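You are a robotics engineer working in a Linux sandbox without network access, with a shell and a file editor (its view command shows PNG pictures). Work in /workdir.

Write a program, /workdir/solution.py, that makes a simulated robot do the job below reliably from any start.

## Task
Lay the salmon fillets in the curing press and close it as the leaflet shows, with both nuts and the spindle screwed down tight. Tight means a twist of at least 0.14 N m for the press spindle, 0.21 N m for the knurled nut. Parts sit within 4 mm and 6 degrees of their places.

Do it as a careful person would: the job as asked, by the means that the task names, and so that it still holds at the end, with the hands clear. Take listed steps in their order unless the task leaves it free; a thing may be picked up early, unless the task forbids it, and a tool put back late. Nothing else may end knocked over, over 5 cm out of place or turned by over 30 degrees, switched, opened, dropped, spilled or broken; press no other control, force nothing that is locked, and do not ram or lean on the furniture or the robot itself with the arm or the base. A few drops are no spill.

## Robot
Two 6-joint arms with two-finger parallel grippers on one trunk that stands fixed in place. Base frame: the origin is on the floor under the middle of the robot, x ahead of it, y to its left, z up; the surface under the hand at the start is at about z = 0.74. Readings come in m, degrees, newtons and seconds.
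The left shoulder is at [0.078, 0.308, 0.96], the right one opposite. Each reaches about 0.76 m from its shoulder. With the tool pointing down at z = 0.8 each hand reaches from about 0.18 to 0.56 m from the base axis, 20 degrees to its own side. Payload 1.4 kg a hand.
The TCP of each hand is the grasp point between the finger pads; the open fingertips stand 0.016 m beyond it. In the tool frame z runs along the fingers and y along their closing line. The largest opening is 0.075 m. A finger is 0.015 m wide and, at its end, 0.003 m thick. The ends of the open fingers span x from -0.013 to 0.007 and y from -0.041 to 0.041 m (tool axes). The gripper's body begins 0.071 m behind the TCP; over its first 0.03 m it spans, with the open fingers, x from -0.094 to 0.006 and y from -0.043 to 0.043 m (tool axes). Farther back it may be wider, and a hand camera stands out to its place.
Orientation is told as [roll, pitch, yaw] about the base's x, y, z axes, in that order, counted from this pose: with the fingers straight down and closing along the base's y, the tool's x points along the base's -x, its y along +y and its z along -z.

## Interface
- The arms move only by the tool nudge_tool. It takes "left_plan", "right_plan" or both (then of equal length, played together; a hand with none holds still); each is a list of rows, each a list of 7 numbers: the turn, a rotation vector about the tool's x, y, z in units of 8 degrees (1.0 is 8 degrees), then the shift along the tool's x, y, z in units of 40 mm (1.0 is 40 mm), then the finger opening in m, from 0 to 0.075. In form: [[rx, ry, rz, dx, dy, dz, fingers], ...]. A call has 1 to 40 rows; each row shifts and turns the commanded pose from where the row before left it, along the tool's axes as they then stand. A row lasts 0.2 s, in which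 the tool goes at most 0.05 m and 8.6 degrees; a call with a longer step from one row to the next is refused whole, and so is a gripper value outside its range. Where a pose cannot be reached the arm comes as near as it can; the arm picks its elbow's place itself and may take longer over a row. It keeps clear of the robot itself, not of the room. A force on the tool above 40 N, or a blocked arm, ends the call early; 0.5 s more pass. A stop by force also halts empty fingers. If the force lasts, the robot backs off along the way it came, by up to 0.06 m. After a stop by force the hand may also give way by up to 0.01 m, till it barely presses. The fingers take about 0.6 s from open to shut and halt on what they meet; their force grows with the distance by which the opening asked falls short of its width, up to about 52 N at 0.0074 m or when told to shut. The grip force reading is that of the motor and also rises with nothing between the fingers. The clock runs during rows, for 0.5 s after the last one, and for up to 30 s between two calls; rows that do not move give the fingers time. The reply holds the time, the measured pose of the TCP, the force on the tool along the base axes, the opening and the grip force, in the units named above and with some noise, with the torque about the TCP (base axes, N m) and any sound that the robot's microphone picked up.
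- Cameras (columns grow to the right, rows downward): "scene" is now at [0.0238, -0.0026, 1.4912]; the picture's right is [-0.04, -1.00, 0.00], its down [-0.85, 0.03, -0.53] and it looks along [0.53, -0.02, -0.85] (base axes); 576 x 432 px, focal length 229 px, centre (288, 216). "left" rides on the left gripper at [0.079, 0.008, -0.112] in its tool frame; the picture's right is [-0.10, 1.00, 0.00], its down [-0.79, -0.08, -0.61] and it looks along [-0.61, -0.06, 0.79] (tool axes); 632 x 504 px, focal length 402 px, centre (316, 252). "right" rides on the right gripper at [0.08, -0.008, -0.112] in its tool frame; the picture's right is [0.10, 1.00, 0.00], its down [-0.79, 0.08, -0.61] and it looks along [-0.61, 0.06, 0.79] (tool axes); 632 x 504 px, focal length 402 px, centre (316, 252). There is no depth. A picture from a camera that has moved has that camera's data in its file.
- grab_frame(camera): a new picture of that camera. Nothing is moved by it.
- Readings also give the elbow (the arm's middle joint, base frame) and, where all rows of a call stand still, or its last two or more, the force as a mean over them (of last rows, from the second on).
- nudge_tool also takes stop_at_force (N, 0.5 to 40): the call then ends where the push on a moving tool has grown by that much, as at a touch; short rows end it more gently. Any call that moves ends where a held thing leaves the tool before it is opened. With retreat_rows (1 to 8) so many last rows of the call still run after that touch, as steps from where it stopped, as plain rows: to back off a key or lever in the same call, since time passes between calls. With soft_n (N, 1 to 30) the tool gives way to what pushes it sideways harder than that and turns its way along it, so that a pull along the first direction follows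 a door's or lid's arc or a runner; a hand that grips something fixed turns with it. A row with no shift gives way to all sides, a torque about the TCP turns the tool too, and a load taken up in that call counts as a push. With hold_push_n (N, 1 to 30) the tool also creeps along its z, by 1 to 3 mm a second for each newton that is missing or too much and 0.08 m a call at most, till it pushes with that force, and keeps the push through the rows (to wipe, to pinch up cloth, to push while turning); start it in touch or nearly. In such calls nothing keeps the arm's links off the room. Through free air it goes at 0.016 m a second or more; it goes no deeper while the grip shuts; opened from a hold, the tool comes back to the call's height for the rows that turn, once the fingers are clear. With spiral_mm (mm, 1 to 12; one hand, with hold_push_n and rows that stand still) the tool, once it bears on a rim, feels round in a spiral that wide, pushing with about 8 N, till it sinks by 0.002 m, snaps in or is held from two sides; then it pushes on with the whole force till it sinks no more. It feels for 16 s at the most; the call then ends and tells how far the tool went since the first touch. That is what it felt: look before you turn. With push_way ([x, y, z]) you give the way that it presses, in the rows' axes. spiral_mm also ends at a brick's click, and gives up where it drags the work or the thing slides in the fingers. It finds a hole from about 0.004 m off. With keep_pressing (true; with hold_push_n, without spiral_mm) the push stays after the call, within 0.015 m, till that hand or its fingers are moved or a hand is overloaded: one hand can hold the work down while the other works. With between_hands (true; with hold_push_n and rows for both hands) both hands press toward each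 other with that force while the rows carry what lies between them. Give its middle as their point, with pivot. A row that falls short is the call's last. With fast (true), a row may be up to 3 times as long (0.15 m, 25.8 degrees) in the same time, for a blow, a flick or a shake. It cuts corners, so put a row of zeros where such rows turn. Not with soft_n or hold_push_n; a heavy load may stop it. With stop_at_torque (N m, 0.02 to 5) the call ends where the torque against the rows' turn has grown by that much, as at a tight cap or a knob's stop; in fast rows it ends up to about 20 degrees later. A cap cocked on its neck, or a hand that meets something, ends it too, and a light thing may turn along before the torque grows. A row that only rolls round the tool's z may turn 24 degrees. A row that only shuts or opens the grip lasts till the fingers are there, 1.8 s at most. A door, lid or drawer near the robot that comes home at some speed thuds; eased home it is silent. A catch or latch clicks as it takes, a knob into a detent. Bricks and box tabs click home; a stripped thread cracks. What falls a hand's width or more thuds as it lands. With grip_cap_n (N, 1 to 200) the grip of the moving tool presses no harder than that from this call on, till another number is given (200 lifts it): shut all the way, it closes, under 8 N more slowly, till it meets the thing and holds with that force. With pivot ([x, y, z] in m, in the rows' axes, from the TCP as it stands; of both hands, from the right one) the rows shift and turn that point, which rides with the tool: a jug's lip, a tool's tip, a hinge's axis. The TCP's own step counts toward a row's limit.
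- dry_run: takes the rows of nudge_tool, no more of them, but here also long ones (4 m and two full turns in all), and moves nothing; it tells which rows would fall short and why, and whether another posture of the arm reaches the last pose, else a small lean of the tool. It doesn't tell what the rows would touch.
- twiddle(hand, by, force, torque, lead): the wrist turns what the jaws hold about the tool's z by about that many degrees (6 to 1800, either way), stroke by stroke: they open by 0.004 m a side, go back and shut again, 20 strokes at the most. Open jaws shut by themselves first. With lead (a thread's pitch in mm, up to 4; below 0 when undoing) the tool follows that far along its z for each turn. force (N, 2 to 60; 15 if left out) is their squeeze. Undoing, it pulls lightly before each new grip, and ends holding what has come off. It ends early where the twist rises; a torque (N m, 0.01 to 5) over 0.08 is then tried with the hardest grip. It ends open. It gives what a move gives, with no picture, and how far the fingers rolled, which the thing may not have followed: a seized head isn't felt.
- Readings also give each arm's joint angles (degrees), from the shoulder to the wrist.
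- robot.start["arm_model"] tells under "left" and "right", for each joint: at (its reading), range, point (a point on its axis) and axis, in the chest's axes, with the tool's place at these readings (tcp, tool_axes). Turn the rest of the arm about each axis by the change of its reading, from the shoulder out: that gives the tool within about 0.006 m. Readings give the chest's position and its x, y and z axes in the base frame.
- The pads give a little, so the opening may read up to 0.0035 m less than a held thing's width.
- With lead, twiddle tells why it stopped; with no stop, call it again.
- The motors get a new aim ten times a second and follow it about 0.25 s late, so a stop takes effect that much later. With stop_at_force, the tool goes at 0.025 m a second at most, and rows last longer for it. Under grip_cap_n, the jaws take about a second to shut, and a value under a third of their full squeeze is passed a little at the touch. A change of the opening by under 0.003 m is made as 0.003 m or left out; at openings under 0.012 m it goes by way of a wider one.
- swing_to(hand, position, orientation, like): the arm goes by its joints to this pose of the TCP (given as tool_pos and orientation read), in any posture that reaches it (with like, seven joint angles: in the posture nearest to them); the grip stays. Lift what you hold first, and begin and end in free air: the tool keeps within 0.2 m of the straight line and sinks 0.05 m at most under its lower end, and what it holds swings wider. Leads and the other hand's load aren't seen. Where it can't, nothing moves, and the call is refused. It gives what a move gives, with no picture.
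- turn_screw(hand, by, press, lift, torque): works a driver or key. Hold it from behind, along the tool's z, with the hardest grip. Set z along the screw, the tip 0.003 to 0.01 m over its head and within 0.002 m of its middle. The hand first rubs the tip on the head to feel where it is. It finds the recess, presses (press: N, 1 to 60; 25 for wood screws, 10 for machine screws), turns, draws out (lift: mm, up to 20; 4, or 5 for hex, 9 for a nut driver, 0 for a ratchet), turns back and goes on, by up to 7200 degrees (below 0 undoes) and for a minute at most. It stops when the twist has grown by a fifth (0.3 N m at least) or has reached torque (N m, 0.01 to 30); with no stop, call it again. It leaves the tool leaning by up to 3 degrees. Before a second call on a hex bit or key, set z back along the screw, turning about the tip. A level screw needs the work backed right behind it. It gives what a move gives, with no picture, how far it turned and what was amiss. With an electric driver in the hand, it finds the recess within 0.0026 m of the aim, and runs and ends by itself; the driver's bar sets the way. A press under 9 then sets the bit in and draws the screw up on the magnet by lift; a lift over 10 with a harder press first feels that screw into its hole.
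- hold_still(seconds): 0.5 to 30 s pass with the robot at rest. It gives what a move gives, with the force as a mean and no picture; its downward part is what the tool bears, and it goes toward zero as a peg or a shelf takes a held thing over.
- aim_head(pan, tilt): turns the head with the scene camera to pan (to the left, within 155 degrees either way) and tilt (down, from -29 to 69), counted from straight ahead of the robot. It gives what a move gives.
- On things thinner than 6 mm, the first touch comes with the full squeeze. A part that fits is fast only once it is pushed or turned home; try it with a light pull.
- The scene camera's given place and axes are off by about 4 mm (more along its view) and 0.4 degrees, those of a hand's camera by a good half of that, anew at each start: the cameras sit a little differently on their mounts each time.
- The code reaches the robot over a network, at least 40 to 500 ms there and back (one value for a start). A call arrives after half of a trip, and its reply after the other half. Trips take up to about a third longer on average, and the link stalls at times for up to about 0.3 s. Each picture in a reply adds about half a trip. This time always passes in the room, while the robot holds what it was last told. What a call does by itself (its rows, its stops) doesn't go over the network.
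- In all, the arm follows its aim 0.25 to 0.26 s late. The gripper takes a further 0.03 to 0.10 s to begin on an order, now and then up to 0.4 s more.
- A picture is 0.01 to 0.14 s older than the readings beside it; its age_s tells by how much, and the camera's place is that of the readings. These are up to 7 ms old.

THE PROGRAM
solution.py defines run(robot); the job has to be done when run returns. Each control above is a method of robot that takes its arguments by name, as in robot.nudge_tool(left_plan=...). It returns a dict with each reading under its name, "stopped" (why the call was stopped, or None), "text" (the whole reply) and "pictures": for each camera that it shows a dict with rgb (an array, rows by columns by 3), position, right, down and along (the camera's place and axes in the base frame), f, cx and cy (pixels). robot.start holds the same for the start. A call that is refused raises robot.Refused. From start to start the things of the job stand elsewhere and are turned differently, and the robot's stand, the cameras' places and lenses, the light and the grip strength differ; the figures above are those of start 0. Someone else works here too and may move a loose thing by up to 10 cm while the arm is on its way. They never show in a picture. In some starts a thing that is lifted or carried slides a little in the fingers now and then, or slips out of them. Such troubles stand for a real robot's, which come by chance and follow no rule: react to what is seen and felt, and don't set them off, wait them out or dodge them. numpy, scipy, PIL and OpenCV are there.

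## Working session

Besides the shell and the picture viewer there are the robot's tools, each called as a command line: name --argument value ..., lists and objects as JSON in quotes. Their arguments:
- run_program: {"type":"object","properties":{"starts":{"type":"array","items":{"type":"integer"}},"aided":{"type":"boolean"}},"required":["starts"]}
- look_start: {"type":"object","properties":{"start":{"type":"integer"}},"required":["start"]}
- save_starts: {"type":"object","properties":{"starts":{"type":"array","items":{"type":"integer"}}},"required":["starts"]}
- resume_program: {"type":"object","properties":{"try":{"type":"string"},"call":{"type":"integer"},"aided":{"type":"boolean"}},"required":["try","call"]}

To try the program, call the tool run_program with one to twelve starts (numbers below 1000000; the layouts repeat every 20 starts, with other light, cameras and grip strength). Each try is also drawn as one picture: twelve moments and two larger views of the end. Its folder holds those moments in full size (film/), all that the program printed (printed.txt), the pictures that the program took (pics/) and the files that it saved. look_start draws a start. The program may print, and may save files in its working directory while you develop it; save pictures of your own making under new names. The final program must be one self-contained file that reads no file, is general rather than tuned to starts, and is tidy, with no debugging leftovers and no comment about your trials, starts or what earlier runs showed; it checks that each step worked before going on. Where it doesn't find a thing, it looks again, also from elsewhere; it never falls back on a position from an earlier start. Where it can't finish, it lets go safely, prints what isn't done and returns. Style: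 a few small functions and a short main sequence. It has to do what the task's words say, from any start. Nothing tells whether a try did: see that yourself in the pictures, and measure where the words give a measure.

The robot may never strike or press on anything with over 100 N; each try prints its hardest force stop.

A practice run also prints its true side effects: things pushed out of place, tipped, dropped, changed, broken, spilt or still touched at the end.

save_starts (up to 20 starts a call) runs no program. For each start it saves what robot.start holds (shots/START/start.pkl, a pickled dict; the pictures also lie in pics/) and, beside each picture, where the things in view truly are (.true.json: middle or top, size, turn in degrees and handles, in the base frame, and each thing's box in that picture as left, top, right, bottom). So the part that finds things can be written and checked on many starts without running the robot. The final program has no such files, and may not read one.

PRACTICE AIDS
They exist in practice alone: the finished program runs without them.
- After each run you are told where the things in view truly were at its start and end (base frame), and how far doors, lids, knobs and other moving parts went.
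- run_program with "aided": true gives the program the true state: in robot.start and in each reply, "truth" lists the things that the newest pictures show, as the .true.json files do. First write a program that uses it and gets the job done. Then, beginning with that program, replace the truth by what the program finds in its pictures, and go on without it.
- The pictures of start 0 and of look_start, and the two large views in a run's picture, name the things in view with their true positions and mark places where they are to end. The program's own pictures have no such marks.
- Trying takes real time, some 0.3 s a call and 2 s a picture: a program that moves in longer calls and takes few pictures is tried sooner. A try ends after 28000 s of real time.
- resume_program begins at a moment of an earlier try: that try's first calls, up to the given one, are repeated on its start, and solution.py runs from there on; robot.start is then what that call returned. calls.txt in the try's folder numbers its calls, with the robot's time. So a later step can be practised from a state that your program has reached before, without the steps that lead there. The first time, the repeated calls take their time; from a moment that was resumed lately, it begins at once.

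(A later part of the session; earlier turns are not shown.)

```bash
cd /workdir && cat src/f_plan.py
```

```text
# ---------------------------------------------------------------- clearance and routes

@functools.cache
def hand_spheres(opening):
    """Spheres on the gripper, in the tool's frame: rows of x, y, z, radius and the clearance wanted."""
    points = [*skin_of(slab(100, 86, -90, -71, '', x=-44).size, .013)]
    for sections in (finger(opening, side) for side in ENDS):
        for a, b, c, d in [*sections, *(sections[1:] + sections[:-1]) / 2]:
            count = 2 + int((a - d)[0] / .009)
            points += [*np.linspace(a, d, count), *np.linspace(b, c, count)]
    spheres = np.vstack([np.c_[points, np.zeros(len(points))],
                         np.linspace([-.044, 0, -.115, .03], [-.044, 0, -.166, .03], 4),
                         np.linspace([-.015, 0, -.115, .008], [.07, 0, -.112, .008], 8),
                         [[.08, y, -.112, .017] for y in (-.008, .008)]])
    return np.c_[spheres, .002 + .045 * np.minimum(norm(spheres[:, :3] - [0, 0, .016], axis=1), .2)]


def spine(links):
    """Points along the middle of the forearm, the wrist and the hand."""
    return np.vstack([apply(links[2], np.linspace([.06, 0, .06], [.22, 0, .06], 6)), apply(links[3], [[0, 0, 0], [0, 0, -.04]]),
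                      apply(links[4], [[.03, 0, 0], [.06, 0, 0]]),
                      apply(links[6], [[-.044, 0, -.14], [-.044, 0, -.08], [0, 0, 0], [.05, 0, -.112]])])


class Space:
    """An arm's obstacles: the table, the parts, and the other arm if it stays beside.
    One part may be left out, or taken to lie at another pose."""

    def __init__(self, world, arm, without=None, at=None, beside=False):
        bodies = [(thing.kind, thing.pose) for thing in world.things if thing is not without and thing.carrier is not arm]
        bodies += [] if at is None else [(without.kind, at)]
        self.arm, self.bodies = arm, [(kind, T[:3, 3], inv(T)) for kind, T in bodies]
        self.other = np.vstack([spine(arm.other.links(q)) for q in (arm.other.q, *arm.other.ahead)]) if beside else 9 * UP

    def gaps(self, spheres):
        """The distance to the table and to each near part, as a share of what is wanted. A fillet gives a little."""
        points, radii, wanted = spheres[:, :3], spheres[:, 3], spheres[:, 4]
        low, high = points.min(0), points.max(0)
        gaps = [((points[:, 2] - TABLE - radii) / wanted).min()]
        for kind, centre, back in self.bodies:
            if norm(centre - np.clip(centre, low, high)) < kind.radius + .06:
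                local = apply(back, points)
                k = (abs(local - kind.box[0]) - kind.box[1]).max(1) < radii + 3 * wanted
                if k.any():
                    gaps.append(((kind.distance(local[k]) + .002 * (kind is FILLET) - radii[k]) / wanted[k]).min())
        return np.array(gaps)

    def clearances(self, q, opening, load=None):
        """The same for the whole arm and its load. The fingertips may all but brush the ground."""
        links = shift(z=.002) @ self.arm.stance() @ self.arm.links(q + self.arm.slack(q))
        hand, middle = hand_spheres(round(opening, 3)), spine(links)
        spheres = [np.c_[apply(links[6], hand[:, :3]), hand[:, 3:]], np.c_[middle[:10], np.tile([.036, .01], (10, 1))]]
        if load:
            skin = apply(load.place, load.kind.skin)
            spheres.append(np.c_[apply(links[6], skin), 0 * skin[:, 0], .004 + .04 * norm(skin, axis=1)])
        apart = norm(middle[:, None] - self.other, axis=-1).min()
        return np.r_[self.gaps(np.vstack(spheres)), (apart - .13) / .015]

    def room(self, path, opening, load):
        return min((self.clearances(q, opening, load).min() for q in path), default=9)

    def crowding(self, q, opening):
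        gaps = self.clearances(q, opening)
        return (np.maximum(0, 2.5 - gaps) ** 3).sum() / 4 if gaps.min() > .4 else np.inf

    def open_above(self, T, opening, load):
        path = climb(self.arm, T, max(TABLE + .22, T[2, 3] + .04))
        return path is not None and self.room(path, opening, load) > .45


def strain(q):
    """The cost of a posture near the arm's limits."""
    if q is None:
        return np.inf
    return (max(0, 50 - q[2]) / 25) ** 2 + (q[5] / 120) ** 2 * .3 + (q[5] / 120) ** 8 + ((q[4] - 90) / 80) ** 4 + (q[3] / 90) ** 8


def climb(arm, T, z):
    """Joint angles on the way from T up to the height z. Where the reach ends, the hand tips outward, then draws back."""
    path, give = [], 0
    outward = shift(*T[:3, 3]) @ spin('z', heading(T[:3, 3] - arm.shoulder))
    for rise in np.linspace(0, z - T[2, 3], 2 + int((z - T[2, 3]) / .02))[1:] if z > T[2, 3] else []:
        while True:
            q = arm.joints(outward @ shift(-.005 * max(0, give - 12), 0, rise) @ spin('y', -1.5 * min(give, 12)) @ inv(outward) @ T)
            if q is not None and q[2] > 19 + min(8, 70 * rise):
                break
            if (give := give + 1) > 50:
                return None
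        path.append(q)
    return path


def above(arm, T, height):
    """The pose that the arm comes to when it climbs from T."""
    path = climb(arm, T, T[2, 3] + height)
    if path is None:
        raise Trouble(f'the {arm.name} arm cannot reach that far')
    return arm.true_pose(path[-1]) if path else T


def route(world, arm, goal, opening, margin=1.):
    """The lowest clear way to a pose: the legs up, across and down, each as joint angles and a step."""
    space, end, best = Space(world, arm, beside=True), arm.joints(goal), (-np.inf, None)
    if end is None:
        raise Trouble(f'the {arm.name} arm cannot reach that far')
    openings = arm.width, max(arm.width, opening), max(arm.width * bool(arm.load), opening)
    up, down = [], []
    for z in TABLE + np.array([0, .09, .13, .17, .21, .25, .29, .33]):
        up, down = climb(arm, arm.tool, z) or up, climb(arm, goal, z) or down
        a, b = [arm.q, *up][-1], [end, *down][-1]
        legs = up, list(np.linspace(a, b, 3 + int(abs(b - a).max() / 2.5))), [end, *down][-2::-1]
        rooms = [space.room(leg, width, arm.load) for leg, width in zip(legs, openings)]
        worth = min(rooms[1], 2.5 * rooms[2], 2.5) + min(3 * rooms[0], 1)
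        least = min(margin, space.room([a], openings[1], arm.load) - .1)
        if rooms[1] > least and rooms[2] > .4 * margin and worth > best[0] + .05:
            best = worth, [(leg, top * np.clip(room / 2, .4, 1)) for leg, room, top in zip(legs, rooms, (.025, .04, .025))]
        if worth == 3.5:
            break
    if best[1] is None:
        raise Trouble(f'the {arm.name} arm has no clear way')
    return best[1] if best[1][2][0] else best[1][:2]


# ---------------------------------------------------------------- grips

def sites(width, low, high, spots=((0, 0),), turns=(0,), cost=0):
    """Where a part is gripped (mm): at spots, across a width, with the fingertips down to low and the pads
    touching up to high. At turn 0 the fingers close along the part's y."""
    return [(cost + (x / 60) ** 2 * (len(spots) > 1), shift(x / 1000, y / 1000, (low + high) / 2000) @ spin('z', turn),
             width / 1000, (high - low) / 1000) for x, y in spots for turn in turns]


HOVER = .035
PAD = np.array([(x, 0, z) for z in range(-4, 17, 2) for x in np.linspace(np.interp(-z, -FINGER_Z, FINGER_BACK), 6.8, 5)]) / 1000
TILTS = (-30, -15, 0, 10, 20, 30, 38, 45, 50, 54, 58)
SITES = {
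    DISH: sites(2.5, 12, 36, [(x, 57.75) for x in (-30, 0, 30)], (0, 180)) + sites(2.5, 12, 36, [(90.75, 0)], (90, 270), 1),
    RACK: sites(3, 32, 58, [(84.2, 0)], (90, 270)) + sites(32, 32, 58, [(84.2, 0)], (0, 180), 1),
    SACHET: [site for low in (3, 6, 8) for site in sites(22, low, 16, [(x, 0) for x in (-12, 0, 12)], cost=(low / 6) ** 2)],
    FILLET: [site for x in (0, -8, 8, -16, 16) for low in (4, 8, 12) for site in sites(48, low, 24, [(x, 0)], cost=(x / 7) ** 2 + low / 8)],
    LEMON: sites(42, 3, 10), CUCUMBER: sites(41, 3, 10), CAP: sites(37, 2, 14),
    PLATE: sites(27.5, 10, 26, turns=range(0, 180, 15)),
    BEAM: sites(38, 2, 20, [(x, 0) for x in (-95, -75, -50, -25, 0, 25, 50, 75, 95)]),
    COLLAR: sites(28, 1.5, 9), NUT: sites(30, 4, 16), SPINDLE: sites(47, 60, 75, turns=(0, 15, 30, 45))}
LYING_SITES = sites(47, 14, 34, [(5, 0)], (0, 180))

# Site and tool count from the thing, final is the tool's pose counted from the seat.
Grip = collections.namedtuple('Grip', 'cost arm site tool width depth final opening', defaults=(None, None))


@functools.cache
def grip_at(depth, tilt, swing):
    """The tool's pose in a site's frame, tilted about the closing line, which is level but may be swung."""
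    R = spin('z', swing) @ spin('y', -tilt) @ DOWNWARD
    pad = apply(R, PAD)
    middle = pad[pad[:, 2] < pad[:, 2].min() + depth].mean(0)
    return shift(-middle[0], -middle[1], -depth / 2 - pad[:, 2].min()) @ R


def grips(arms, kind, pose, rough=False):
    """Ways to hold a thing that lies at this pose, cheapest first. Rough ones may be swung."""
    base, places = np.eye(4), SITES[kind]
    if lean(pose) > 45:
        base, places = inv(pose) @ shift(*apply(pose, [0, 0, .0625])[:2], TABLE) @ spin('z', heading(pose[:3, 2])), LYING_SITES
    swings = (0, -15, 15, -30, 30, -42, 42) if rough and kind in (FILLET, SACHET, SPINDLE) else (0,)
    return sorted((Grip(cost + (tilt / 45) ** 2 + (tilt < 0) + (swing / 15) ** 2, arm, base @ site,
                        base @ site @ grip_at(depth, tilt, swing), width + .0004 * abs(swing), depth)
                   for cost, site, width, depth in places for tilt in TILTS for swing in swings for arm in arms),
                  key=lambda grip: grip.cost)


def best_pose(space, poses, openings, spares, limit=30):
    """The cheapest of these tool poses that has room, and reach for some spare moves: cost, index, opening."""
    arm, best = space.arm, (limit, None, None)
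    for cost, i, q in sorted((strain(q), i, q) for i, q in enumerate(map(arm.joints, poses))):
        if cost >= best[0]:
            break
        if all(arm.joints(spare @ poses[i]) is not None for spare in spares):
            best = min([best] + [(cost + space.crowding(q, opening), i, opening) for opening in openings], key=lambda b: b[0])
    return best


def placings(world, arms, thing, pose, task):
    """The grips of a thing that lies at this pose which can bring it to its seat, cheapest and untried first."""
    goal, spaces, found = task.goal(), {arm: Space(world, arm, thing) for arm in arms}, []
    turns = [spin('z', turn) for turn in range(0, 360, 180 if thing.kind.period == 180 else 15)]
    swings = [goal @ spin('z', turn) @ inv(goal) @ shift(.003, 0, 0) for turn in (-30, -60) if thing.kind is NUT]
    spares = [shift(.006, 0, task.hover), *swings]
    spares += [shift(.004, 0, task.hover) @ goal @ spin('y', 4 * end) @ inv(goal) for end in ENDS if thing.kind is BEAM]
    for grip in grips(arms, thing.kind, pose):
        space, load = spaces[grip.arm], Thing(thing.kind, inv(grip.tool))
        cost, i, _ = best_pose(space, [goal @ turn @ grip.tool for turn in turns], [grip.width + .005], spares)
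        if i is not None and space.open_above(shift(z=task.hover) @ goal @ turns[i] @ grip.tool, grip.width, load):
            final = turns[i] @ grip.tool
            cost += sum(space.crowding(grip.arm.joints(move @ goal @ final), grip.width) for move in swings)
            cost += 2 * sum(arm is grip.arm and np.allclose(tried, final, atol=.01) for arm, tried in task.tried)
            found.append(grip._replace(cost=grip.cost + cost, final=final))
    return sorted(found, key=lambda grip: grip.cost)


def choose(world, thing, pose, options, limit=30):
    """The best of these grips that can take the thing where it lies, if any."""
    spaces, best = {arm: Space(world, arm, thing, pose) for arm in {grip.arm for grip in options}}, None
    turns = [spin('z', turn) for turn in range(0, 360, 360 if lean(pose) > 45 else thing.kind.period or 15)]
    spare = shift(.002, 0, .045 if thing.kind is SPINDLE and lean(pose) < 45 else .02)
    for grip in itertools.takewhile(lambda grip: grip.cost < limit, options):
        space, openings = spaces[grip.arm], [min(grip.width + gap, OPEN) for gap in (.0045, .007, .013, .022)]
        cost, i, opening = best_pose(space, [pose @ turn @ grip.tool for turn in turns], openings, [spare], limit - grip.cost)
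        if i is not None and space.open_above(pose @ turns[i] @ grip.tool, opening, None):
            limit = grip.cost + cost
            best = grip._replace(cost=limit, site=turns[i] @ grip.site, tool=turns[i] @ grip.tool, opening=opening)
    return best


# ---------------------------------------------------------------- handier places

def awkward(arm, kind, T):
    """The cost of a place on the table: things lie best at a handy distance, pointing at the shoulder."""
    way = T[:3, 3] - arm.shoulder
    turn = wrap(heading(T[:3, 2 if lean(T) > 45 else 0]) - heading(way), 360 if kind is SPINDLE else kind.period or 1)
    return ((norm(way[:2]) - .38) / .08) ** 2 + (turn / 35) ** 2


def elbow_room(world, space, kind, T):
    """The least distance of a thing at T from the table's edge and from other things."""
    skin = apply(T, kind.skin)
    inside = min(cv2.pointPolygonTest(world.rim, p[:2], True) for p in apply(T, skin_of(kind.body, 1)))
    return min(inside, .02 * space.gaps(np.c_[skin, np.tile([0, .02], (len(skin), 1))])[1:].min(initial=3))


def free_spot(world, arm, task):
    """The place on the table for the arm's load from which it is best taken to its seat."""
    thing, space, found = arm.load, Space(world, arm), []
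    kind = thing.kind
    rest = min((kind.rests[0] @ spin('z', side - heading(thing.place[1])) for side in (90, 270)),
               key=lambda T: (T @ inv(thing.place))[2, 2])
    options = placings(world, (arm, arm.other), thing, shift(z=TABLE) @ rest, task)
    takers = {grip.arm: grip.cost for grip in options[::-1]} or {arm: 0}
    spots = [shift(*arm.shoulder[:2], TABLE) @ spin('z', azimuth) @ shift(radius) @ spin('z', turn) @ rest
             for radius in np.arange(.3, .66, .035) for azimuth in range(-63, 64, 7) for turn in range(0, 360, 20)]
    places = collections.Counter()
    for T in sorted(spots, key=lambda T: min(cost + awkward(taker, kind, T) for taker, cost in takers.items())):
        tool, place = T @ inv(thing.place), (*T[:2, 3] // .03, heading(T[:3, 0]) // 30 * bool(kind.period))
        q = arm.joints(shift(z=.004) @ tool)
        if places[place] < 3 and strain(q) < 3 and (room := elbow_room(world, space, kind, T)) > .008:
            cost = strain(q) + max(0, 3 - room / .012) ** 2 + space.crowding(q, arm.width + .012)
            if cost < np.inf and space.open_above(shift(z=.02) @ tool, arm.width, thing):
                grip = choose(world, thing, T, options)
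                found.append((cost + (grip.cost if grip else 40 + awkward(arm, kind, T)), T))
                places[place] += 1
        if len(found) > (25 if any(cost < 30 for cost, _ in found) else 120):
            break
    if not found:
        raise Trouble(f'there is no place to set the {kind.name} down')
    return min(found, key=lambda item: item[0])[1]


def touches(arm, point, rolls):
    """Tool poses that set the closed fingertips' lowest edge on a point."""
    for tilt, roll, aside in itertools.product((25, 35, 45, 52, 57, 61, 65), rolls, (0, -25, 25, -50, 50)):
        T = hand_pose((0, 0, 0), heading(point - arm.shoulder) + aside, tilt, roll)
        tips = apply(T, [finger(0, side)[0] for side in ENDS]).reshape(-1, 3)
        yield shift(*point - tips[tips[:, 2] < tips[:, 2].min() + .0005].mean(0)) @ T


def pulls(arm, thing):
    """Ways to draw a thing with the fingertips: a cost, the point where they catch it and the legs of their path.
    The beam is hooked by a hole, other things behind their far edge or as near to that as the arm gets."""
    def leg(degrees, length):
        return spin('z', degrees)[:3, 0] * length
    if thing.kind is BEAM:
        ways = [leg(degrees, length) for degrees in range(0, 360, 30) for length in (.05, .1, .15)]
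        for end, first, second in itertools.product(ENDS, ways, ways):
            if first @ second > 0:
                yield 10 * (norm(first) + norm(second)), apply(thing.pose, [end * STUD_X / 1000, 0, .02]), (first, second)
        return
    skin = apply(thing.pose, np.vstack([skin_of(size, .003) for size in thing.kind.solids]))
    middle = skin.mean(0)
    for aside, short, length in itertools.product(range(-100, 101, 25), np.arange(0, .045, .007), (.03, .05, .08, .12)):
        way = leg(heading(arm.shoulder - middle) + aside, 1)
        strip = skin[abs(np.cross(skin - middle, way)[:, 2]) < .005]
        point = middle + way * (((strip - middle) @ way).min() - .008 + short)
        yield 200 * short + (aside / 30) ** 2 + 30 * max(0, length - .08), np.r_[point[:2], strip[:, 2].max()], (way * length,)


def trail(thing, point, legs):
    """The poses that the thing takes as it is drawn; the beam follows its hook like a trailer."""
    T, poses = thing.pose, []
    for step in (leg / count for leg in legs for count in [round(norm(leg) / .01)] for _ in range(count)):
        tail = (T[:3, 3] - point) * [1, 1, 0]
        turn = np.degrees(np.cross(step, tail)[2] / norm(tail) / .19) if thing.kind is BEAM else 0
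        T, point = shift(*point + step) @ spin('z', turn) @ shift(*-point) @ T, point + step
        poses.append(T)
    return poses


def clear_pulls(world, arms, thing):
    """The pulls that have room, handiest first: the arm, the tool's pose at the catch, the legs, the thing's last pose."""
    spaces, starts = {arm: Space(world, arm, thing) for arm in arms}, {}
    options = [(cost + awkward(arm, thing.kind, poses[-1]), arm, point, legs, poses) for arm in arms
               for cost, point, legs in pulls(arm, thing) if norm((point - arm.shoulder)[:2]) < .77
               for poses in [trail(thing, point, legs)]]
    least = min(.005, elbow_room(world, spaces[arms[0]], thing.kind, thing.pose) - .001)
    for _, arm, point, legs, poses in sorted(options, key=lambda option: option[0]):
        space = spaces[arm]

        def cost(T):
            q = arm.joints(T)
            return np.inf if q is None or arm.joints(shift(z=.012) @ T) is None else strain(q) + space.crowding(q, 0)
        if (key := (arm, *point)) not in starts:
            found = [(cost(T), T) for T in touches(arm, point, (0, -45, 45) + (-90, 90) * (thing.kind is not BEAM))]
            starts[key] = [T for c, T in sorted(found, key=lambda item: item[0]) if c < np.inf and space.open_above(T, 0, None)]
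        if starts[key] and all(elbow_room(world, space, thing.kind, T) > least for T in poses[::-1]):
            for T in starts[key][:12]:
                if all(cost(shift(*move) @ T) < np.inf for move in np.cumsum(np.repeat(legs, 3, 0) / 3, 0)):
                    yield arm, T, legs, poses[-1]
                    break


def choose_pull(world, arms, thing):
    """The handiest pull after which the thing can be gripped, or else has the freest way to the robot."""
    found = []
    for pull in itertools.islice(clear_pulls(world, arms, thing), 40):
        arm, _, _, end = pull
        if len(found) < 12 and choose(world, thing, end, grips(arms, thing.kind, end, True), 12):
            return pull
        way = spin('z', heading(arm.shoulder - end[:3, 3]))[:3, 0]
        room = min(elbow_room(world, Space(world, arm, thing), thing.kind, shift(*way * far) @ end) for far in (.02, .04, .06))
        found.append((min(room, .008), pull))
    if not found:
        raise Trouble(f'the {thing.kind.name} is out of reach')
    return max(found, key=lambda item: item[0])[1]
```

```bash
cd /workdir && cat src/g_cell.py src/i_screw.py; cat dev.py x0.py st.sh lg.sh
```

```text
# ---------------------------------------------------------------- looking

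STOCK = (BASE, LEAFLET, DISH, BOARD, PLATE, RACK, BEAM, BLOCK, FILLET, FILLET, LEMON, LEMON, CUCUMBER, CUCUMBER,
         COLLAR, COLLAR, NUT, NUT, SPINDLE, SACHET, CAP)


def viewpoint(arm, target, distance, tilt, roll=0., above=18., aside=0.):
    """The pose from which the hand camera sees the target so many degrees above its picture's middle."""
    angle = np.radians(38 - above)
    seen = arm.mount[:3, 3] + distance * np.array([-np.sin(angle), 0, np.cos(angle)])
    for more in range(0, 40, 3):
        T = hand_pose((0, 0, 0), heading(np.subtract(target, arm.shoulder)) + aside, tilt + more, roll)
        T = shift(*np.subtract(target, apply(T, seen))) @ T
        if strain(arm.joints(T)) < 1.5:
            break
    return T


def doubt_after(world, arm, q, thing):
    """How unsure (mm) the thing's pose would still be after a picture taken at these joint angles.
    Over the table's level that pose counts from the base."""
    eye, base = copy.copy(arm), world.of(BASE)[0]
    eye.q, eye.width = q, OPEN
    sight = Sight(arm.sample, eye)
    eye.mask_hand(sight)
    arm.other.mask_hand(sight)
    info, known = sight.promise(thing, world.things), world.belief.cov[np.ix_(thing.at, thing.at)]
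    if thing.pose[2, 3] > TABLE + .02:
        A, H = adjoint(inv(thing.pose) @ base.pose), world.coupling(base, thing)
        unsure = A @ inv(sight.promise(base, world.things) + np.diag(spread(1.2, .4) ** -2)) @ A.T
        info, known = solve(np.eye(6) + info @ unsure, info), H @ world.belief.cov @ H.T
    cov = inv(info + inv(known + np.diag(spread(.7, .7) ** 2)))
    return 1000 * np.sqrt(np.diag(cov) @ np.repeat([1, thing.kind.radius ** 2 / 3], 3))


def way_to_view(world, arm, thing):
    """The route to the clear pose from which the arm's camera tells most about the thing, if there is one."""
    space, target, views = Space(world, arm, beside=True), apply(thing.pose, thing.kind.box[0]), []
    for distance, tilt, roll, aside in itertools.product((.2, .26, .33, .4), (0, 25, 45), (0, -60, 60), (0, -35, 35)):
        T = viewpoint(arm, target, distance + thing.kind.radius / 2, tilt, roll, 13, aside)
        if (q := arm.joints(T)) is not None and q[2] < 145 and (cost := space.crowding(q, OPEN)) < .7:
            views.append((cost + strain(q) / 4 + abs(q - arm.q).max() / 300 + doubt_after(world, arm, q, thing), T))
    for _, T in sorted(views, key=lambda view: view[0])[:15]:
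        with contextlib.suppress(Trouble):
            return route(world, arm, T, OPEN)


class Cell:
    """The robot and what it knows."""

    def __init__(self, robot):
        self.robot, self.world = robot, World()
        self.head = Head(self.world.belief)
        self.arms = [Arm(robot, name, self.world.belief) for name in ('left', 'right')]
        self.arms[0].other, self.arms[1].other = self.arms[::-1]
        self.stock = [self.world.add(kind) for kind in STOCK]
        self.base, self.out, self.last = self.stock[0], self.arms[0], None

    def move(self, arm, goal, opening):
        """Takes an arm to a pose; where no way has room to spare, a close one does."""
        try:
            legs = route(self.world, arm, goal, opening)
        except Trouble:
            legs = route(self.world, arm, goal, opening, .2)
        arm.travel(legs, opening)

    def park(self, arm):
        if norm(arm.tool[:3, 3] - arm.home[:3, 3]) > .05:
            self.move(arm, arm.home, arm.opening)

    def clear(self):
        for arm in sorted(self.arms, key=lambda arm: arm is self.out):
            self.park(arm)

    def go(self, arm, goal, opening=OPEN):
        """Brings one arm to a pose, with the other out of its way. A hand with a load stays shut."""
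        self.park(arm.other)
        self.out = arm
        self.move(arm, goal, arm.opening if arm.load else opening)

    def watch(self, arm, thing):
        """Brings an empty hand to where it sees the thing well, if there is such a place."""
        if way := way_to_view(self.world, arm, thing):
            arm.travel(way, OPEN)

    def search(self, view):
        for thing in self.stock:
            if thing not in self.world.things:
                self.world.find(view, thing)
        for spindle, block in itertools.product(self.world.of(SPINDLE), self.world.of(BLOCK)):
            stands = lean(spindle.pose) < 20 and spindle.pose[2, 3] < TABLE + .01
            if stands and norm((spindle.pose - block.pose)[:2, 3]) > .012:
                self.world.lay(block, shift(*spindle.pose[:2, 3], TABLE), 3, 15)

    def overview(self):
        self.clear()
        return View(self.robot.grab_frame(camera='scene')['pictures']['scene'], self.head)

    def scan(self, arm, *view):
        """Searches from a viewpoint, if the arm can get there."""
        with contextlib.suppress(Trouble):
            self.go(arm, viewpoint(arm, *view))
            self.look(arm)
            self.search(self.last)

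    def locate(self, kind, near):
        """The loose thing of that kind that is nearest to a place. If none is known, it is looked for from all sides."""
        def loose():
            return [thing for thing in self.world.of(kind) if not thing.carrier]
        if not loose():
            self.search(self.overview())
        for (x, y), arm in itertools.product(((.5, .05), (.42, .35), (.36, .05), (.68, .3), (.68, 0)), self.arms):
            if not loose():
                self.scan(arm, (x, y * arm.side, TABLE), .4, 10)
        if not loose():
            raise Trouble(f'the {kind.name} was not found')
        return min(loose(), key=lambda thing: norm(thing.pose[:3, 3] - near))

    def look(self, arm, sought=None):
        """Takes a picture with the hand and brings the belief up to date; a loose part that has left its place
        is sought round it. Gives how well each thing fits."""
        view = self.last = arm.view()
        shares = self.world.review(view)
        for thing, share in shares.items():
            if not thing.carrier and thing.kind in SITES and share < (.55 if thing is sought else .3):
                plain = thing is sought or len(view.outline(thing, self.world.things)[0]) > 50
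                if plain and self.world.find(view, thing, thing.pose[:3, 3]):
                    shares[thing] = 1
        return shares

    def survey(self):
        """Finds all parts from above, then learns each arm's errors from views of the press."""
        for arm in self.arms:
            for turn in (0, -25, 25):
                arm.follow([arm.joints(hand_pose((.55, .3 * arm.side, 1.1), turn, 60))], .04)
                if arm.find_mount(View(self.robot.grab_frame(camera=arm.name)['pictures'][arm.name], arm)) > .7:
                    break
            arm.follow([arm.joints(arm.home)], .04)
        self.robot.aim_head(pan=0, tilt=54)
        view = self.overview()
        self.world.find_table(view)
        self.search(view)
        middle = apply(self.locate(BASE, np.zeros(3)).pose, [0, 0, .03])
        for arm in self.arms:
            self.go(arm, viewpoint(arm, middle, .4, 15))
            doubt = self.world.belief.cov.copy()
            self.world.measure(arm.view(), self.base, .3)
            self.world.belief.cov = doubt
            self.look(arm)
            for target in ((middle, .36, 22, 60), (middle, .36, 22, -60), ((.44, .32 * arm.side, .75), .4, 6, 0, 14),
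                           ((.68, .25 * arm.side, .75), .44, 20)):
                self.scan(arm, *target)


# ---------------------------------------------------------------- screwing

# A thread's travel and pitch, and the squeeze with which it is turned.
THREADS = {NUT: (.0068, .00125, 28), SPINDLE: (.0205, .004, 17)}
# The twist that the joints' friction may add to a reading.
FRICTION = .16


def swing(arm, axis, tool, start, end, touch):
    """Swings the hand about a vertical axis. Gives whether the pads have slipped on the way."""
    path = [arm.joints(axis @ spin('z', a) @ tool) for a in np.linspace(start, end, 2 + int(abs(end - start) / 4))]
    try:
        arm.follow([q for q in path if q is not None] or [arm.q], .03, touch, 2 if touch else 3, 6 if touch else 8)
    except Trouble as trouble:
        if arm.load or 'left the tool' not in str(trouble):
            raise
        return True


def start_thread(cell, arm, seat):
    """Sets a nut on its stud and turns it on, until it withstands a light pull."""
    thing = arm.load
    for aside in DITHER:
        feel(cell, arm, lambda: seat(0), [0, 0, 0], aside, .004)
        axis = level(thing.pose, thing.pose[2, 3])
        swing(arm, shift(z=-.002) @ axis, inv(axis) @ arm.tool, 0, -55, True)
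        arm.creep(thing.place[:3, 3], [(0, 0, .005)])
        cell.world.unsettle(cell.base, 1, 1)
        check_hold(cell, arm, True)
        if (thing.pose - seat(0))[2, 3] < .0015:
            return arm.creep(thing.place[:3, 3], [(0, 0, -.001)])
    raise Trouble(f'the {thing.kind.name} does not catch its thread')


def widest_sweep(world, arms, thing, axis, travel):
    """The grip that can swing farthest round a screw, now and once that has sunk: the grip and its two end angles."""
    _, site, width, depth = SITES[thing.kind][0]
    best = (0, None)
    for arm, tilt in itertools.product(arms, range(0, 61, 10)):
        space, tool = Space(world, arm, thing), site @ grip_at(depth, tilt, 0)

        def clear(T):
            q = arm.joints(T)
            return strain(q) < 1.5 and space.clearances(q, width + .014).min() > 1.2
        good = [all(clear(shift(.003, 0, z) @ axis @ spin('z', a) @ tool) for z in (.015, -travel)) for a in range(0, 360, 10)]
        runs = [list(run) for ok, run in itertools.groupby(range(-360, 360, 10), lambda a: good[a // 10]) if ok]
        for run in runs:
            if (worth := min(run[-1] - run[0], 200) - tilt / 3) > best[0]:
                best = worth, (Grip(0, arm, site, tool, width, depth, None, width + .014), run[-1], run[0])
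    if best[1] is None:
        raise Trouble(f'the {thing.kind.name} cannot be turned')
    return best[1]


def stroke(arm, axis, grip, angles, squeeze, limit):
    """Grips a screw, swings on through the angles until the twist passes the limit or the pads slip,
    lets go and swings back. Gives the twist that was felt last and the angle turned."""
    arm.jaws(0, grip_cap_n=squeeze)
    try:
        if arm.width < .8 * grip.width:
            raise Trouble('the fingers have missed the screw')
        for a, b in zip(angles, angles[1:]):
            slipped = swing(arm, axis, grip.tool, a, b, True)
            felt = (arm.torque + np.cross((arm.tool - axis)[:3, 3], arm.force))[2]
            if slipped or felt > limit:
                break
    finally:
        arm.let_go(grip.opening)
    b += wrap(heading((inv(axis) @ arm.tool @ inv(grip.tool))[:3, 0]) - b)
    swing(arm, axis, grip.tool, b, angles[0], False)
    return felt, angles[0] - b


def tighten(cell, task):
    """Turns a screw down. The squeeze sets the twist at which the pads slip on it,
    so it is tight when it has stopped sinking and that twist is felt."""
    thing, world = task.thing, cell.world
    travel, pitch, squeeze = THREADS[thing.kind]

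    def axis():
        return shift(z=(thing.pose - task.goal())[2, 3]) @ task.goal()

    def height():
        world.belief.widen(thing, spread((0, 0, 1), (0, 0, 10)))
        world.unsettle(cell.base, .5, .5)
        cell.look(arm)
        return (thing.pose - task.goal())[2, 3]
    grip, start, end = widest_sweep(world, cell.arms, thing, axis(), max(0, travel + (axis() - task.goal())[2, 3]))
    arm, limit, firm = grip.arm, task.torque + FRICTION, 0
    approach(cell, arm, thing, inv(thing.pose) @ axis() @ spin('z', start) @ grip.tool, grip.opening)
    z = height()
    for _ in range(8 + round(2 * travel / pitch * 360 / (start - end))):
        arm.trim(axis() @ spin('z', start) @ grip.tool, FINGERTIPS, .0018)
        near = z + travel < pitch * (start - end) / 360 + .001
        felt, turned = stroke(arm, axis(), grip, np.linspace(start, end, 2 + near * (start - end) // 40), squeeze, limit)
        thing.place = thing.place @ spin('z', -turned * (felt < limit))
        before, z = z, height()
        still = z < -travel / 2 and before - z < .0003 + .3 * pitch * turned / 360
        firm = firm + (felt > limit) if still else 0
        if firm == 2:
            return rise(arm)
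        squeeze *= 1.1 if still and felt < limit else 1
    raise Trouble(f'the {thing.kind.name} does not get tight')


# ======================= DEV HARNESS (not part of the final program)
import copyreg, pickle, os, time, traceback, glob, sys, types
np.set_printoptions(precision=1, suppress=True, linewidth=200)
KINDS = {k.name: k for k in list(globals().values()) if isinstance(k, Kind)}
class _Save(pickle.Pickler):
    def persistent_id(s, o):
        if isinstance(o, Kind): return ('kind', o.name)
        if isinstance(o, Spy): return ('robot', 0)
        if isinstance(o, Sight): return ('none', 0)
        if isinstance(o, type) and globals().get(o.__name__) is o and o.__module__ == Kind.__module__: return ('class', o.__name__)
class _Load(pickle.Unpickler):
    def persistent_load(s, p): return {'kind': lambda n: KINDS[n], 'robot': lambda n: SPY, 'none': lambda n: None, 'class': lambda n: globals()[n]}[p[0]](p[1])
SPY = None
def log(*a):
    with open('log.txt', 'a') as f: print(f'[{SPY.calls:3d} {SPY.time:6.1f}]', *a, file=f)
class Spy:
    def __init__(s, r): s.r, s.calls, s.time, s.start, s.Refused, s.truth, s.reply, s.n = r, 0, r.start.get('time', 0), r.start, r.Refused, None, r.start, 0
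    def __getattr__(s, name):
        def call(**kw):
            s.calls += 1
            r = getattr(s.r, name)(**kw); s.time = r.get('time', s.time); s.truth = r.get('truth') if name == 'grab_frame' else s.truth
            if name != 'grab_frame': s.reply = r
            for x in r.get('truth') or []:
                if x['name'] == 'press base':
                    now = (*x['centre'], x['yaw'])
                    if s.__dict__.get('was', now) != now: log('   BASE MOVED', name, now)
                    s.was = now
            with open('calls_full.txt', 'a') as f: print(s.calls, name, {k: (len(v) if k.endswith('plan') else v) for k, v in kw.items()}, '\n   ', r['text'].replace('\n', ' | ')[:1500], file=f)
            extra = [l for l in r['text'].split('\n') if not l.startswith(('time', 'left_', 'right_', 'chest', 'head', 'left joints', 'right joints', 'stops so far'))] if name != 'grab_frame' else []
            if extra: log('   !', name, ' | '.join(extra)[:300])
            return r
        return call
def short(t): return t.kind.name.replace('press ', '').replace(' slice', '').split()[-1][:6]
def verr(cell, t):
    """error against the truth, relative to the base, mm"""
    T = SPY.truth or []; out = ''
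    for x in T:
        if x['name'] == 'press base': cell.tbase = x
    if not hasattr(cell, 'tbase'): return ''
    b = cell.tbase; B = shift(b['centre'][0], b['centre'][1], TABLE) @ spin('z', b['yaw']); E = cell.base.pose
    if (B[:3, 0] @ E[:3, 0]) < 0: B = B @ spin('z', 180)
    c = apply(B @ inv(E) @ t.pose, [0, 0, t.kind.solids[:, 6].max() / 2]); d = [(c - x['centre'], x) for x in T if x['name'] == t.kind.name]
    if not d: return ''
    e, x = min(d, key=lambda a: norm(a[0]))
    return f"err{(e * 1000).round(0)} tilt {lean(t.pose):.0f}/{x['tilt']}"
FOCUS = [None]
_look = Cell.look
def look(cell, arm, sought=None):
    t0 = time.process_time(); r = _look(cell, arm, sought); v = cell.last; SPY.n += 1
    im = cv2.resize(v.rgb[..., ::-1], None, fx=2, fy=2, interpolation=cv2.INTER_CUBIC)
    for t in cell.world.things:
        for u in v.project(apply(t.pose, v.outline(t, cell.world.things)[0])):
            cv2.circle(im, tuple(int(a) for a in np.round(u * 2 + .5)), 1, (0, 255, 0) if r.get(t, 0) > .55 else (0, 0, 255), -1)
    cv2.imwrite(f'd{SPY.calls:04d}.jpg', im)
    f = arm.load or arm.other.load or sought or FOCUS[0]
    log('look', arm.name[0], f'{time.process_time() - t0:.1f}s', f'w{arm.width * 1000:.1f}', *([short(f), f'{r.get(f, -1):.2f}', verr(cell, f)] if f else []),
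        *(['inhand', f.place[:3, 3] * 1000] if f and f.held else []), *(['off', offset(TASK[0], f)] if f and TASK[0] and TASK[0].kind is f.kind and offset(TASK[0], f) else []), '| low:', *[f'{short(t)}{s:.1f}' for t, s in r.items() if s < .55])
    return r
Cell.look = look
_trim = Arm.trim
def trim(arm, goal, points, within):
    m = lambda: f"{arm.miss(goal, points).mean(0) * 1000 * [1, 1, 2]}{norm(arm.miss(goal, points), axis=1).max() * 1000:.1f}"
    c = SPY.calls; a = m(); _trim(arm, goal, points, within)
    if SPY.calls > c: log('trim', a, '->', m(), SPY.calls - c, 'calls')
Arm.trim = trim
_take = take
def take(cell, thing, grip):
    FOCUS[0] = thing; G = inv(grip.site) @ grip.tool
    log('TAKE', short(thing), thing.pose[:3, 3] * 1000, grip.arm.name, 'ROUGH' * (grip.final is None), f'cost {grip.cost:.1f} tilt {np.degrees(np.arctan2(-G[2, 0], -G[2, 2])):.0f} swing {np.degrees(np.arcsin(G[0, 1])):.0f} open {grip.opening * 1000:.0f} at', grip.site[:3, 3] * 1000)
    return _take(cell, thing, grip)
_creep = Arm.creep
def creep(arm, point, moves):
    a = apply(arm.tool, point); f = arm.force; _creep(arm, point, moves)
    log('creep', np.array(moves[-1]) * 1000, 'went', (apply(arm.tool, point) - a) * 1000, 'F', f, '->', arm.force)
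Arm.creep = creep
_follow = Arm.follow
def follow(arm, path, step, touch=False, rest=3, degrees=7, **options):
    g = arm.gain; _follow(arm, path, step, touch, rest, degrees, **options)
    with open('lag.txt', 'a') as f: _print(SPY.calls, arm.name[0], int(touch), rest, f'{g:.2f}', *(path[-1] - arm.q).round(2), *((arm.links(path[-1])[6] - arm.links(arm.q)[6])[:3, 3] * 1000).round(2), *arm.q.round(0), *arm.force, file=f)
Arm.follow = follow
_print = print
def print(*a, **k):
    if 'file' in k: return _print(*a, **k)
    log('PRINT', *a)
    if a[0].startswith(('Stopped', 'The press')): _print(*a)
_pull = choose_pull
def choose_pull(world, arms, thing):
    FOCUS[0] = thing; t0 = time.process_time(); r = _pull(world, arms, thing)
    log('PULL', short(thing), thing.pose[:3, 3] * 1000, r[0].name, 'catch', r[1][:3, 3] * 1000, 'q', r[0].joints(r[1]), 'legs', *[l[:2] * 1000 for l in r[2]], f'{time.process_time() - t0:.0f}s'); return r
_spot = free_spot
def free_spot(world, arm, task):
    t0 = time.process_time(); T = _spot(world, arm, task); log('SPOT', T[:3, 3] * 1000, round(heading(T[:3, 2 if lean(T) > 45 else 0])), f'{time.process_time() - t0:.0f}s'); return T
TASK = [None]
def offset(task, thing):
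    off = inv(task.goal()) @ thing.pose
    return f'{off[:3, 3] * 1000} turn {wrap(heading(off[:3, 0]), thing.kind.period or 1):.1f} lean {lean(off):.1f}' if norm(off[:3, 3]) < .07 else ''
_met = Task.met_by
def met_by(task, thing, *a):
    r = _met(task, thing, *a); TASK[0] = task
    if offset(task, thing): log('SEATED' if r else 'NOT SEATED', short(thing), offset(task, thing))
    return r
Task.met_by = met_by
_install = install
def install(cell, task):
    was = task.thing; TASK[0] = task; _install(cell, task)
    if was is None: snap(cell, f'{10 - len(cell.layers)} {task.kind.name}')
_init, _survey, _leaflet, _run = Cell.__init__, Cell.survey, leaflet, run
def init(cell, robot): cell.__dict__.update(restore().__dict__) if SPY.time > 5 else _init(cell, robot)
def survey(cell):
    if SPY.time < 5: _survey(cell); snap(cell, 'survey')
def leaflet(cell):
    if SPY.time < 5: cell.layers = _leaflet(cell)
    cell.layers[:] = [l for l in cell.layers if not all(getattr(t, 'tight', 0) for t in l)]
    return cell.layers
Cell.__init__, Cell.survey = init, survey
_bv = way_to_view
def way_to_view(world, arm, thing):
    t0 = time.process_time(); r = _bv(world, arm, thing)
    if not thing.held: FOCUS[0] = thing
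    if r is None: log('NO VIEW'); return r
    d = (arm.true_pose(r[-1][0][-1]) @ arm.mount)[:3, 3] - thing.pose[:3, 3]; log('view', arm.name[0], short(thing), f'dist {norm(d):.2f} az {heading(d):.0f} el {np.degrees(np.arcsin(d[2] / norm(d))):.0f} {time.process_time() - t0:.0f}s'); return r
def start_no(): return int(os.getcwd().split('_start')[-1])
def torque(arm): return np.array(SPY.reply[arm.name + '_wrist_torque'])
def jt(arm):
    L = arm.links(arm.q); f = force(arm); return arm.axes(L).T @ np.r_[f, torque(arm) + np.cross(L[6][:3, 3], f)]
def force(arm): return np.array(SPY.reply[arm.name + '_force'])
def snap(cell, tag):
    SPY.hold_still(seconds=.5)
    with open(f'snap_{SPY.time:.1f}.pkl', 'wb') as f: _Save(f).dump((cell, SPY.calls))
    log('SNAP', tag)
def restore():
    """the cell of the snapshot taken at the time at which this try begins"""
    s = os.getcwd().split('_start')[-1]
    files = sorted(glob.glob(f'/workdir/runs/*_start{s}/snap_*.pkl'), key=lambda f: (abs(float(f.split('snap_')[1][:-4]) - SPY.time) // .3, -os.path.getmtime(f)))
    with open(files[0], 'rb') as f: cell, SPY.calls = _Load(f).load()
    log('RESTORED', files[0]); return cell
def run(robot):
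    global SPY
    SPY = Spy(robot)
    try: _run(SPY)
    except Exception: log(traceback.format_exc()); _print(traceback.format_exc()[-150:])
    log('END cpu', round(time.process_time()))
def record(cell):
    S = cell.stock; car = lambda t: None if t.carrier is None else t.carrier.name if t.held else 'base'
    return dict(cov=cell.world.belief.cov.astype(np.float32), head=(cell.head.error.copy(), cell.head.told, cell.head.white),
                arms=[dict(error=a.error.copy(), mount=a.mount, q=a.q.copy(), width=a.width, white=a.white, opening=a.opening, load=S.index(a.load) if a.load else None) for a in cell.arms],
                things=[(t.place.copy(), car(t), t in cell.world.things) for t in S], rim=cell.world.rim)
_look0 = Cell.look
def look(cell, arm, sought=None):
    pre = record(cell); r = _look0(cell, arm, sought); post = record(cell); del post['cov']
    os.makedirs('rec', exist_ok=True)
    with open(f'rec/{SPY.calls:04d}.pkl', 'wb') as f:
        pickle.dump(dict(pre=pre, post=post, arm=arm.name, sought=cell.stock.index(sought) if sought else None, shares={cell.stock.index(t): s for t, s in r.items()}, truth=SPY.truth), f)
    return r
Cell.look = look
def tru(name, p):
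    T = [x for x in SPY.reply.get('truth') or SPY.truth or [] if x['name'] == name]
    if not T: return ''
    x = min(T, key=lambda x: norm(np.array(x['centre']) - p)); return f"TRUE {x['centre']} yaw {x['yaw']} tilt {x['tilt']}"
_swing = swing
def swing(arm, axis, tool, start, end, touch):
    r = _swing(arm, axis, tool, start, end, touch)
    if touch:
        T = inv(axis @ spin('z', end)) @ arm.tool @ inv(tool); m = arm.torque + np.cross(arm.tool[:3, 3] - axis[:3, 3], arm.force)
        log('swing', round(start), round(end), 'at', T[:3, 3] * 1000, 'az', round(heading(T[:3, 0]), 1), 'F', arm.force, f'Mz {m[2]:.3f} ({arm.torque[2]:.2f})', f'w{arm.width * 1000:.1f}', tru('press spindle', axis[:3, 3]) if FOCUS[0].kind is SPINDLE else '')
    return r
_ws = widest_sweep
def widest_sweep(*a):
    g, s, e = r = _ws(*a); log('SWEEP', g.arm.name, s, e, 'tilt', round(180 - lean(g.tool))); return r
_tighten = tighten
def tighten(cell, task):
    TASK[0] = task; FOCUS[0] = task.thing; _tighten(cell, task); task.tight = True; snap(cell, 'tight')
#!/bin/bash
# st.sh RUN [starts]: troubles by start
r=$(printf %03d $1); shift
for d in $(if [ $# = 0 ]; then ls -dv runs/${r}_start*; else for s in $@; do echo runs/${r}_start$s; done; fi); do echo "== ${d#runs/} $(tail -1 $d/log.txt | cut -c1-40) takes $(grep -ac TAKE $d/log.txt) pulls $(grep -ac PULL $d/log.txt)"; grep -a -E "PRINT|Error" $d/log.txt | grep -a -v -E "PRINT (Stopped|The press)" | sed -E 's/^\[ *([0-9]+) [^]]*\] PRINT [^:]*: the /\1 /' | cut -c1-95 | awk '{c=$1; $1=""; if(!($0 in n)){o[++k]=$0; f[$0]=c}; n[$0]++} END{for(i=1;i<=k;i++) printf " %s:%s%s;", f[o[i]], o[i], (n[o[i]]>1?" x" n[o[i]]:""); if(k) print ""}'; done
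#!/bin/bash
# lg.sh run start from to
awk -v a=$3 -v b=$4 '{n=$0; sub(/^\[ */,"",n); split(n,x," "); if (x[1]+0>=a && x[1]+0<=b) print}' /workdir/runs/$(printf %03d $1)_start$2/log.txt | sed -E -e 's/^\[ *([0-9]+) +[0-9.]+\]/\1/' -e 's/look (.) [0-9.]+s/\1/' -e 's/ \| low:$//' -e 's/\[ +/[/g' -e 's/ +/ /g' -e 's/\.( |\])/\1/g' | cut -c1-170
```

```bash
cd /workdir; ls pics | head -50; cat x0.py
```

```text
a.png
b.png
s4.png
s5.png
```

```bash
cd /workdir && ls runs/005_start3/ | head -20; python3 -c "
import cv2,numpy as np
ims=[cv2.imread(f'runs/005_start3/v{i:03d}.png') for i in (0,2,5)]
cv2.imwrite('pics/a.png',np.hstack(ims))
"
```

```text
calls.txt
film
film.png
log.pkl
pics
printed.txt
solution.py
v000_left_s4.png
v001_left_s5.png
v002_left_s3.png
v003_left_s6.png
v004_left_s4.png
v005_left_s5.png
v006_left_s3.png
v007_left_s6.png
v008_left_dish.png
v009_left_dish.png
v010_left_rack.png
v011_left_rack.png
v012_left_rack.png[ WARN:0@0.008] global loadsave.cpp:275 findDecoder imread_('runs/005_start3/v000.png'): can't open/read file: check file path/integrity
[ WARN:0@0.009] global loadsave.cpp:275 findDecoder imread_('runs/005_start3/v002.png'): can't open/read file: check file path/integrity
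[ WARN:0@0.009] global loadsave.cpp:275 findDecoder imread_('runs/005_start3/v005.png'): can't open/read file: check file path/integrity
Traceback (most recent call last):
  File "<string>", line 4, in <module>
    cv2.imwrite('pics/a.png',np.hstack(ims))
    ~~~~~~~~~~~^^^^^^^^^^^^^^^^^^^^^^^^^^^^^
cv2.error: OpenCV(4.12.0) :-1: error: (-5:Bad argument) in function 'imwrite'
> Overload resolution failed:
>  - img data type = object is not supported
>  - Expected Ptr<cv::UMat> for argument 'img'
```

View /workdir/pics/a.png

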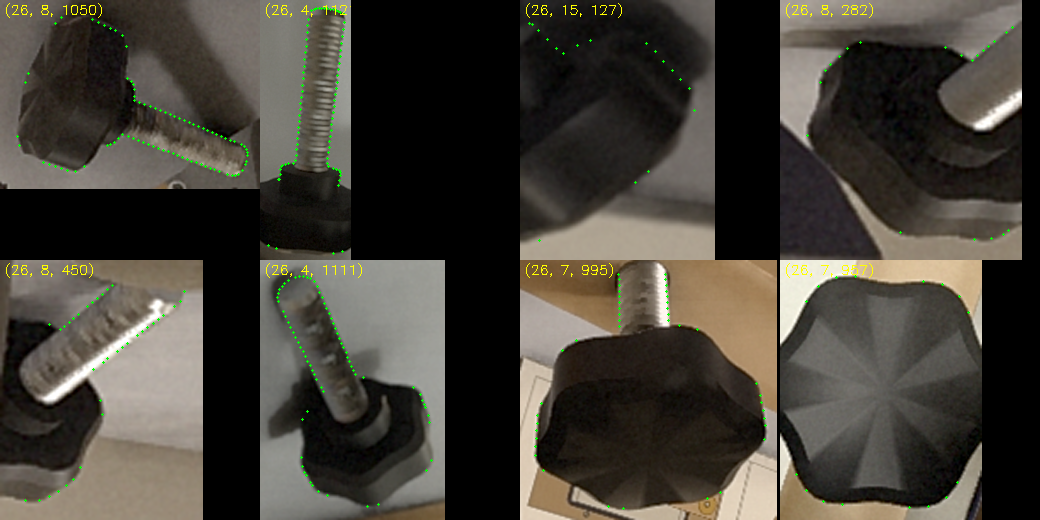

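```bash
cd /workdir && python3 -c "
import cv2,numpy as np,glob
ims=[cv2.imread(glob.glob(f'runs/005_start3/v{i:03d}*.png')[0]) for i in (0,2)]
cv2.imwrite('pics/a.png',np.hstack(ims))
"
```

```text
(no output)
```

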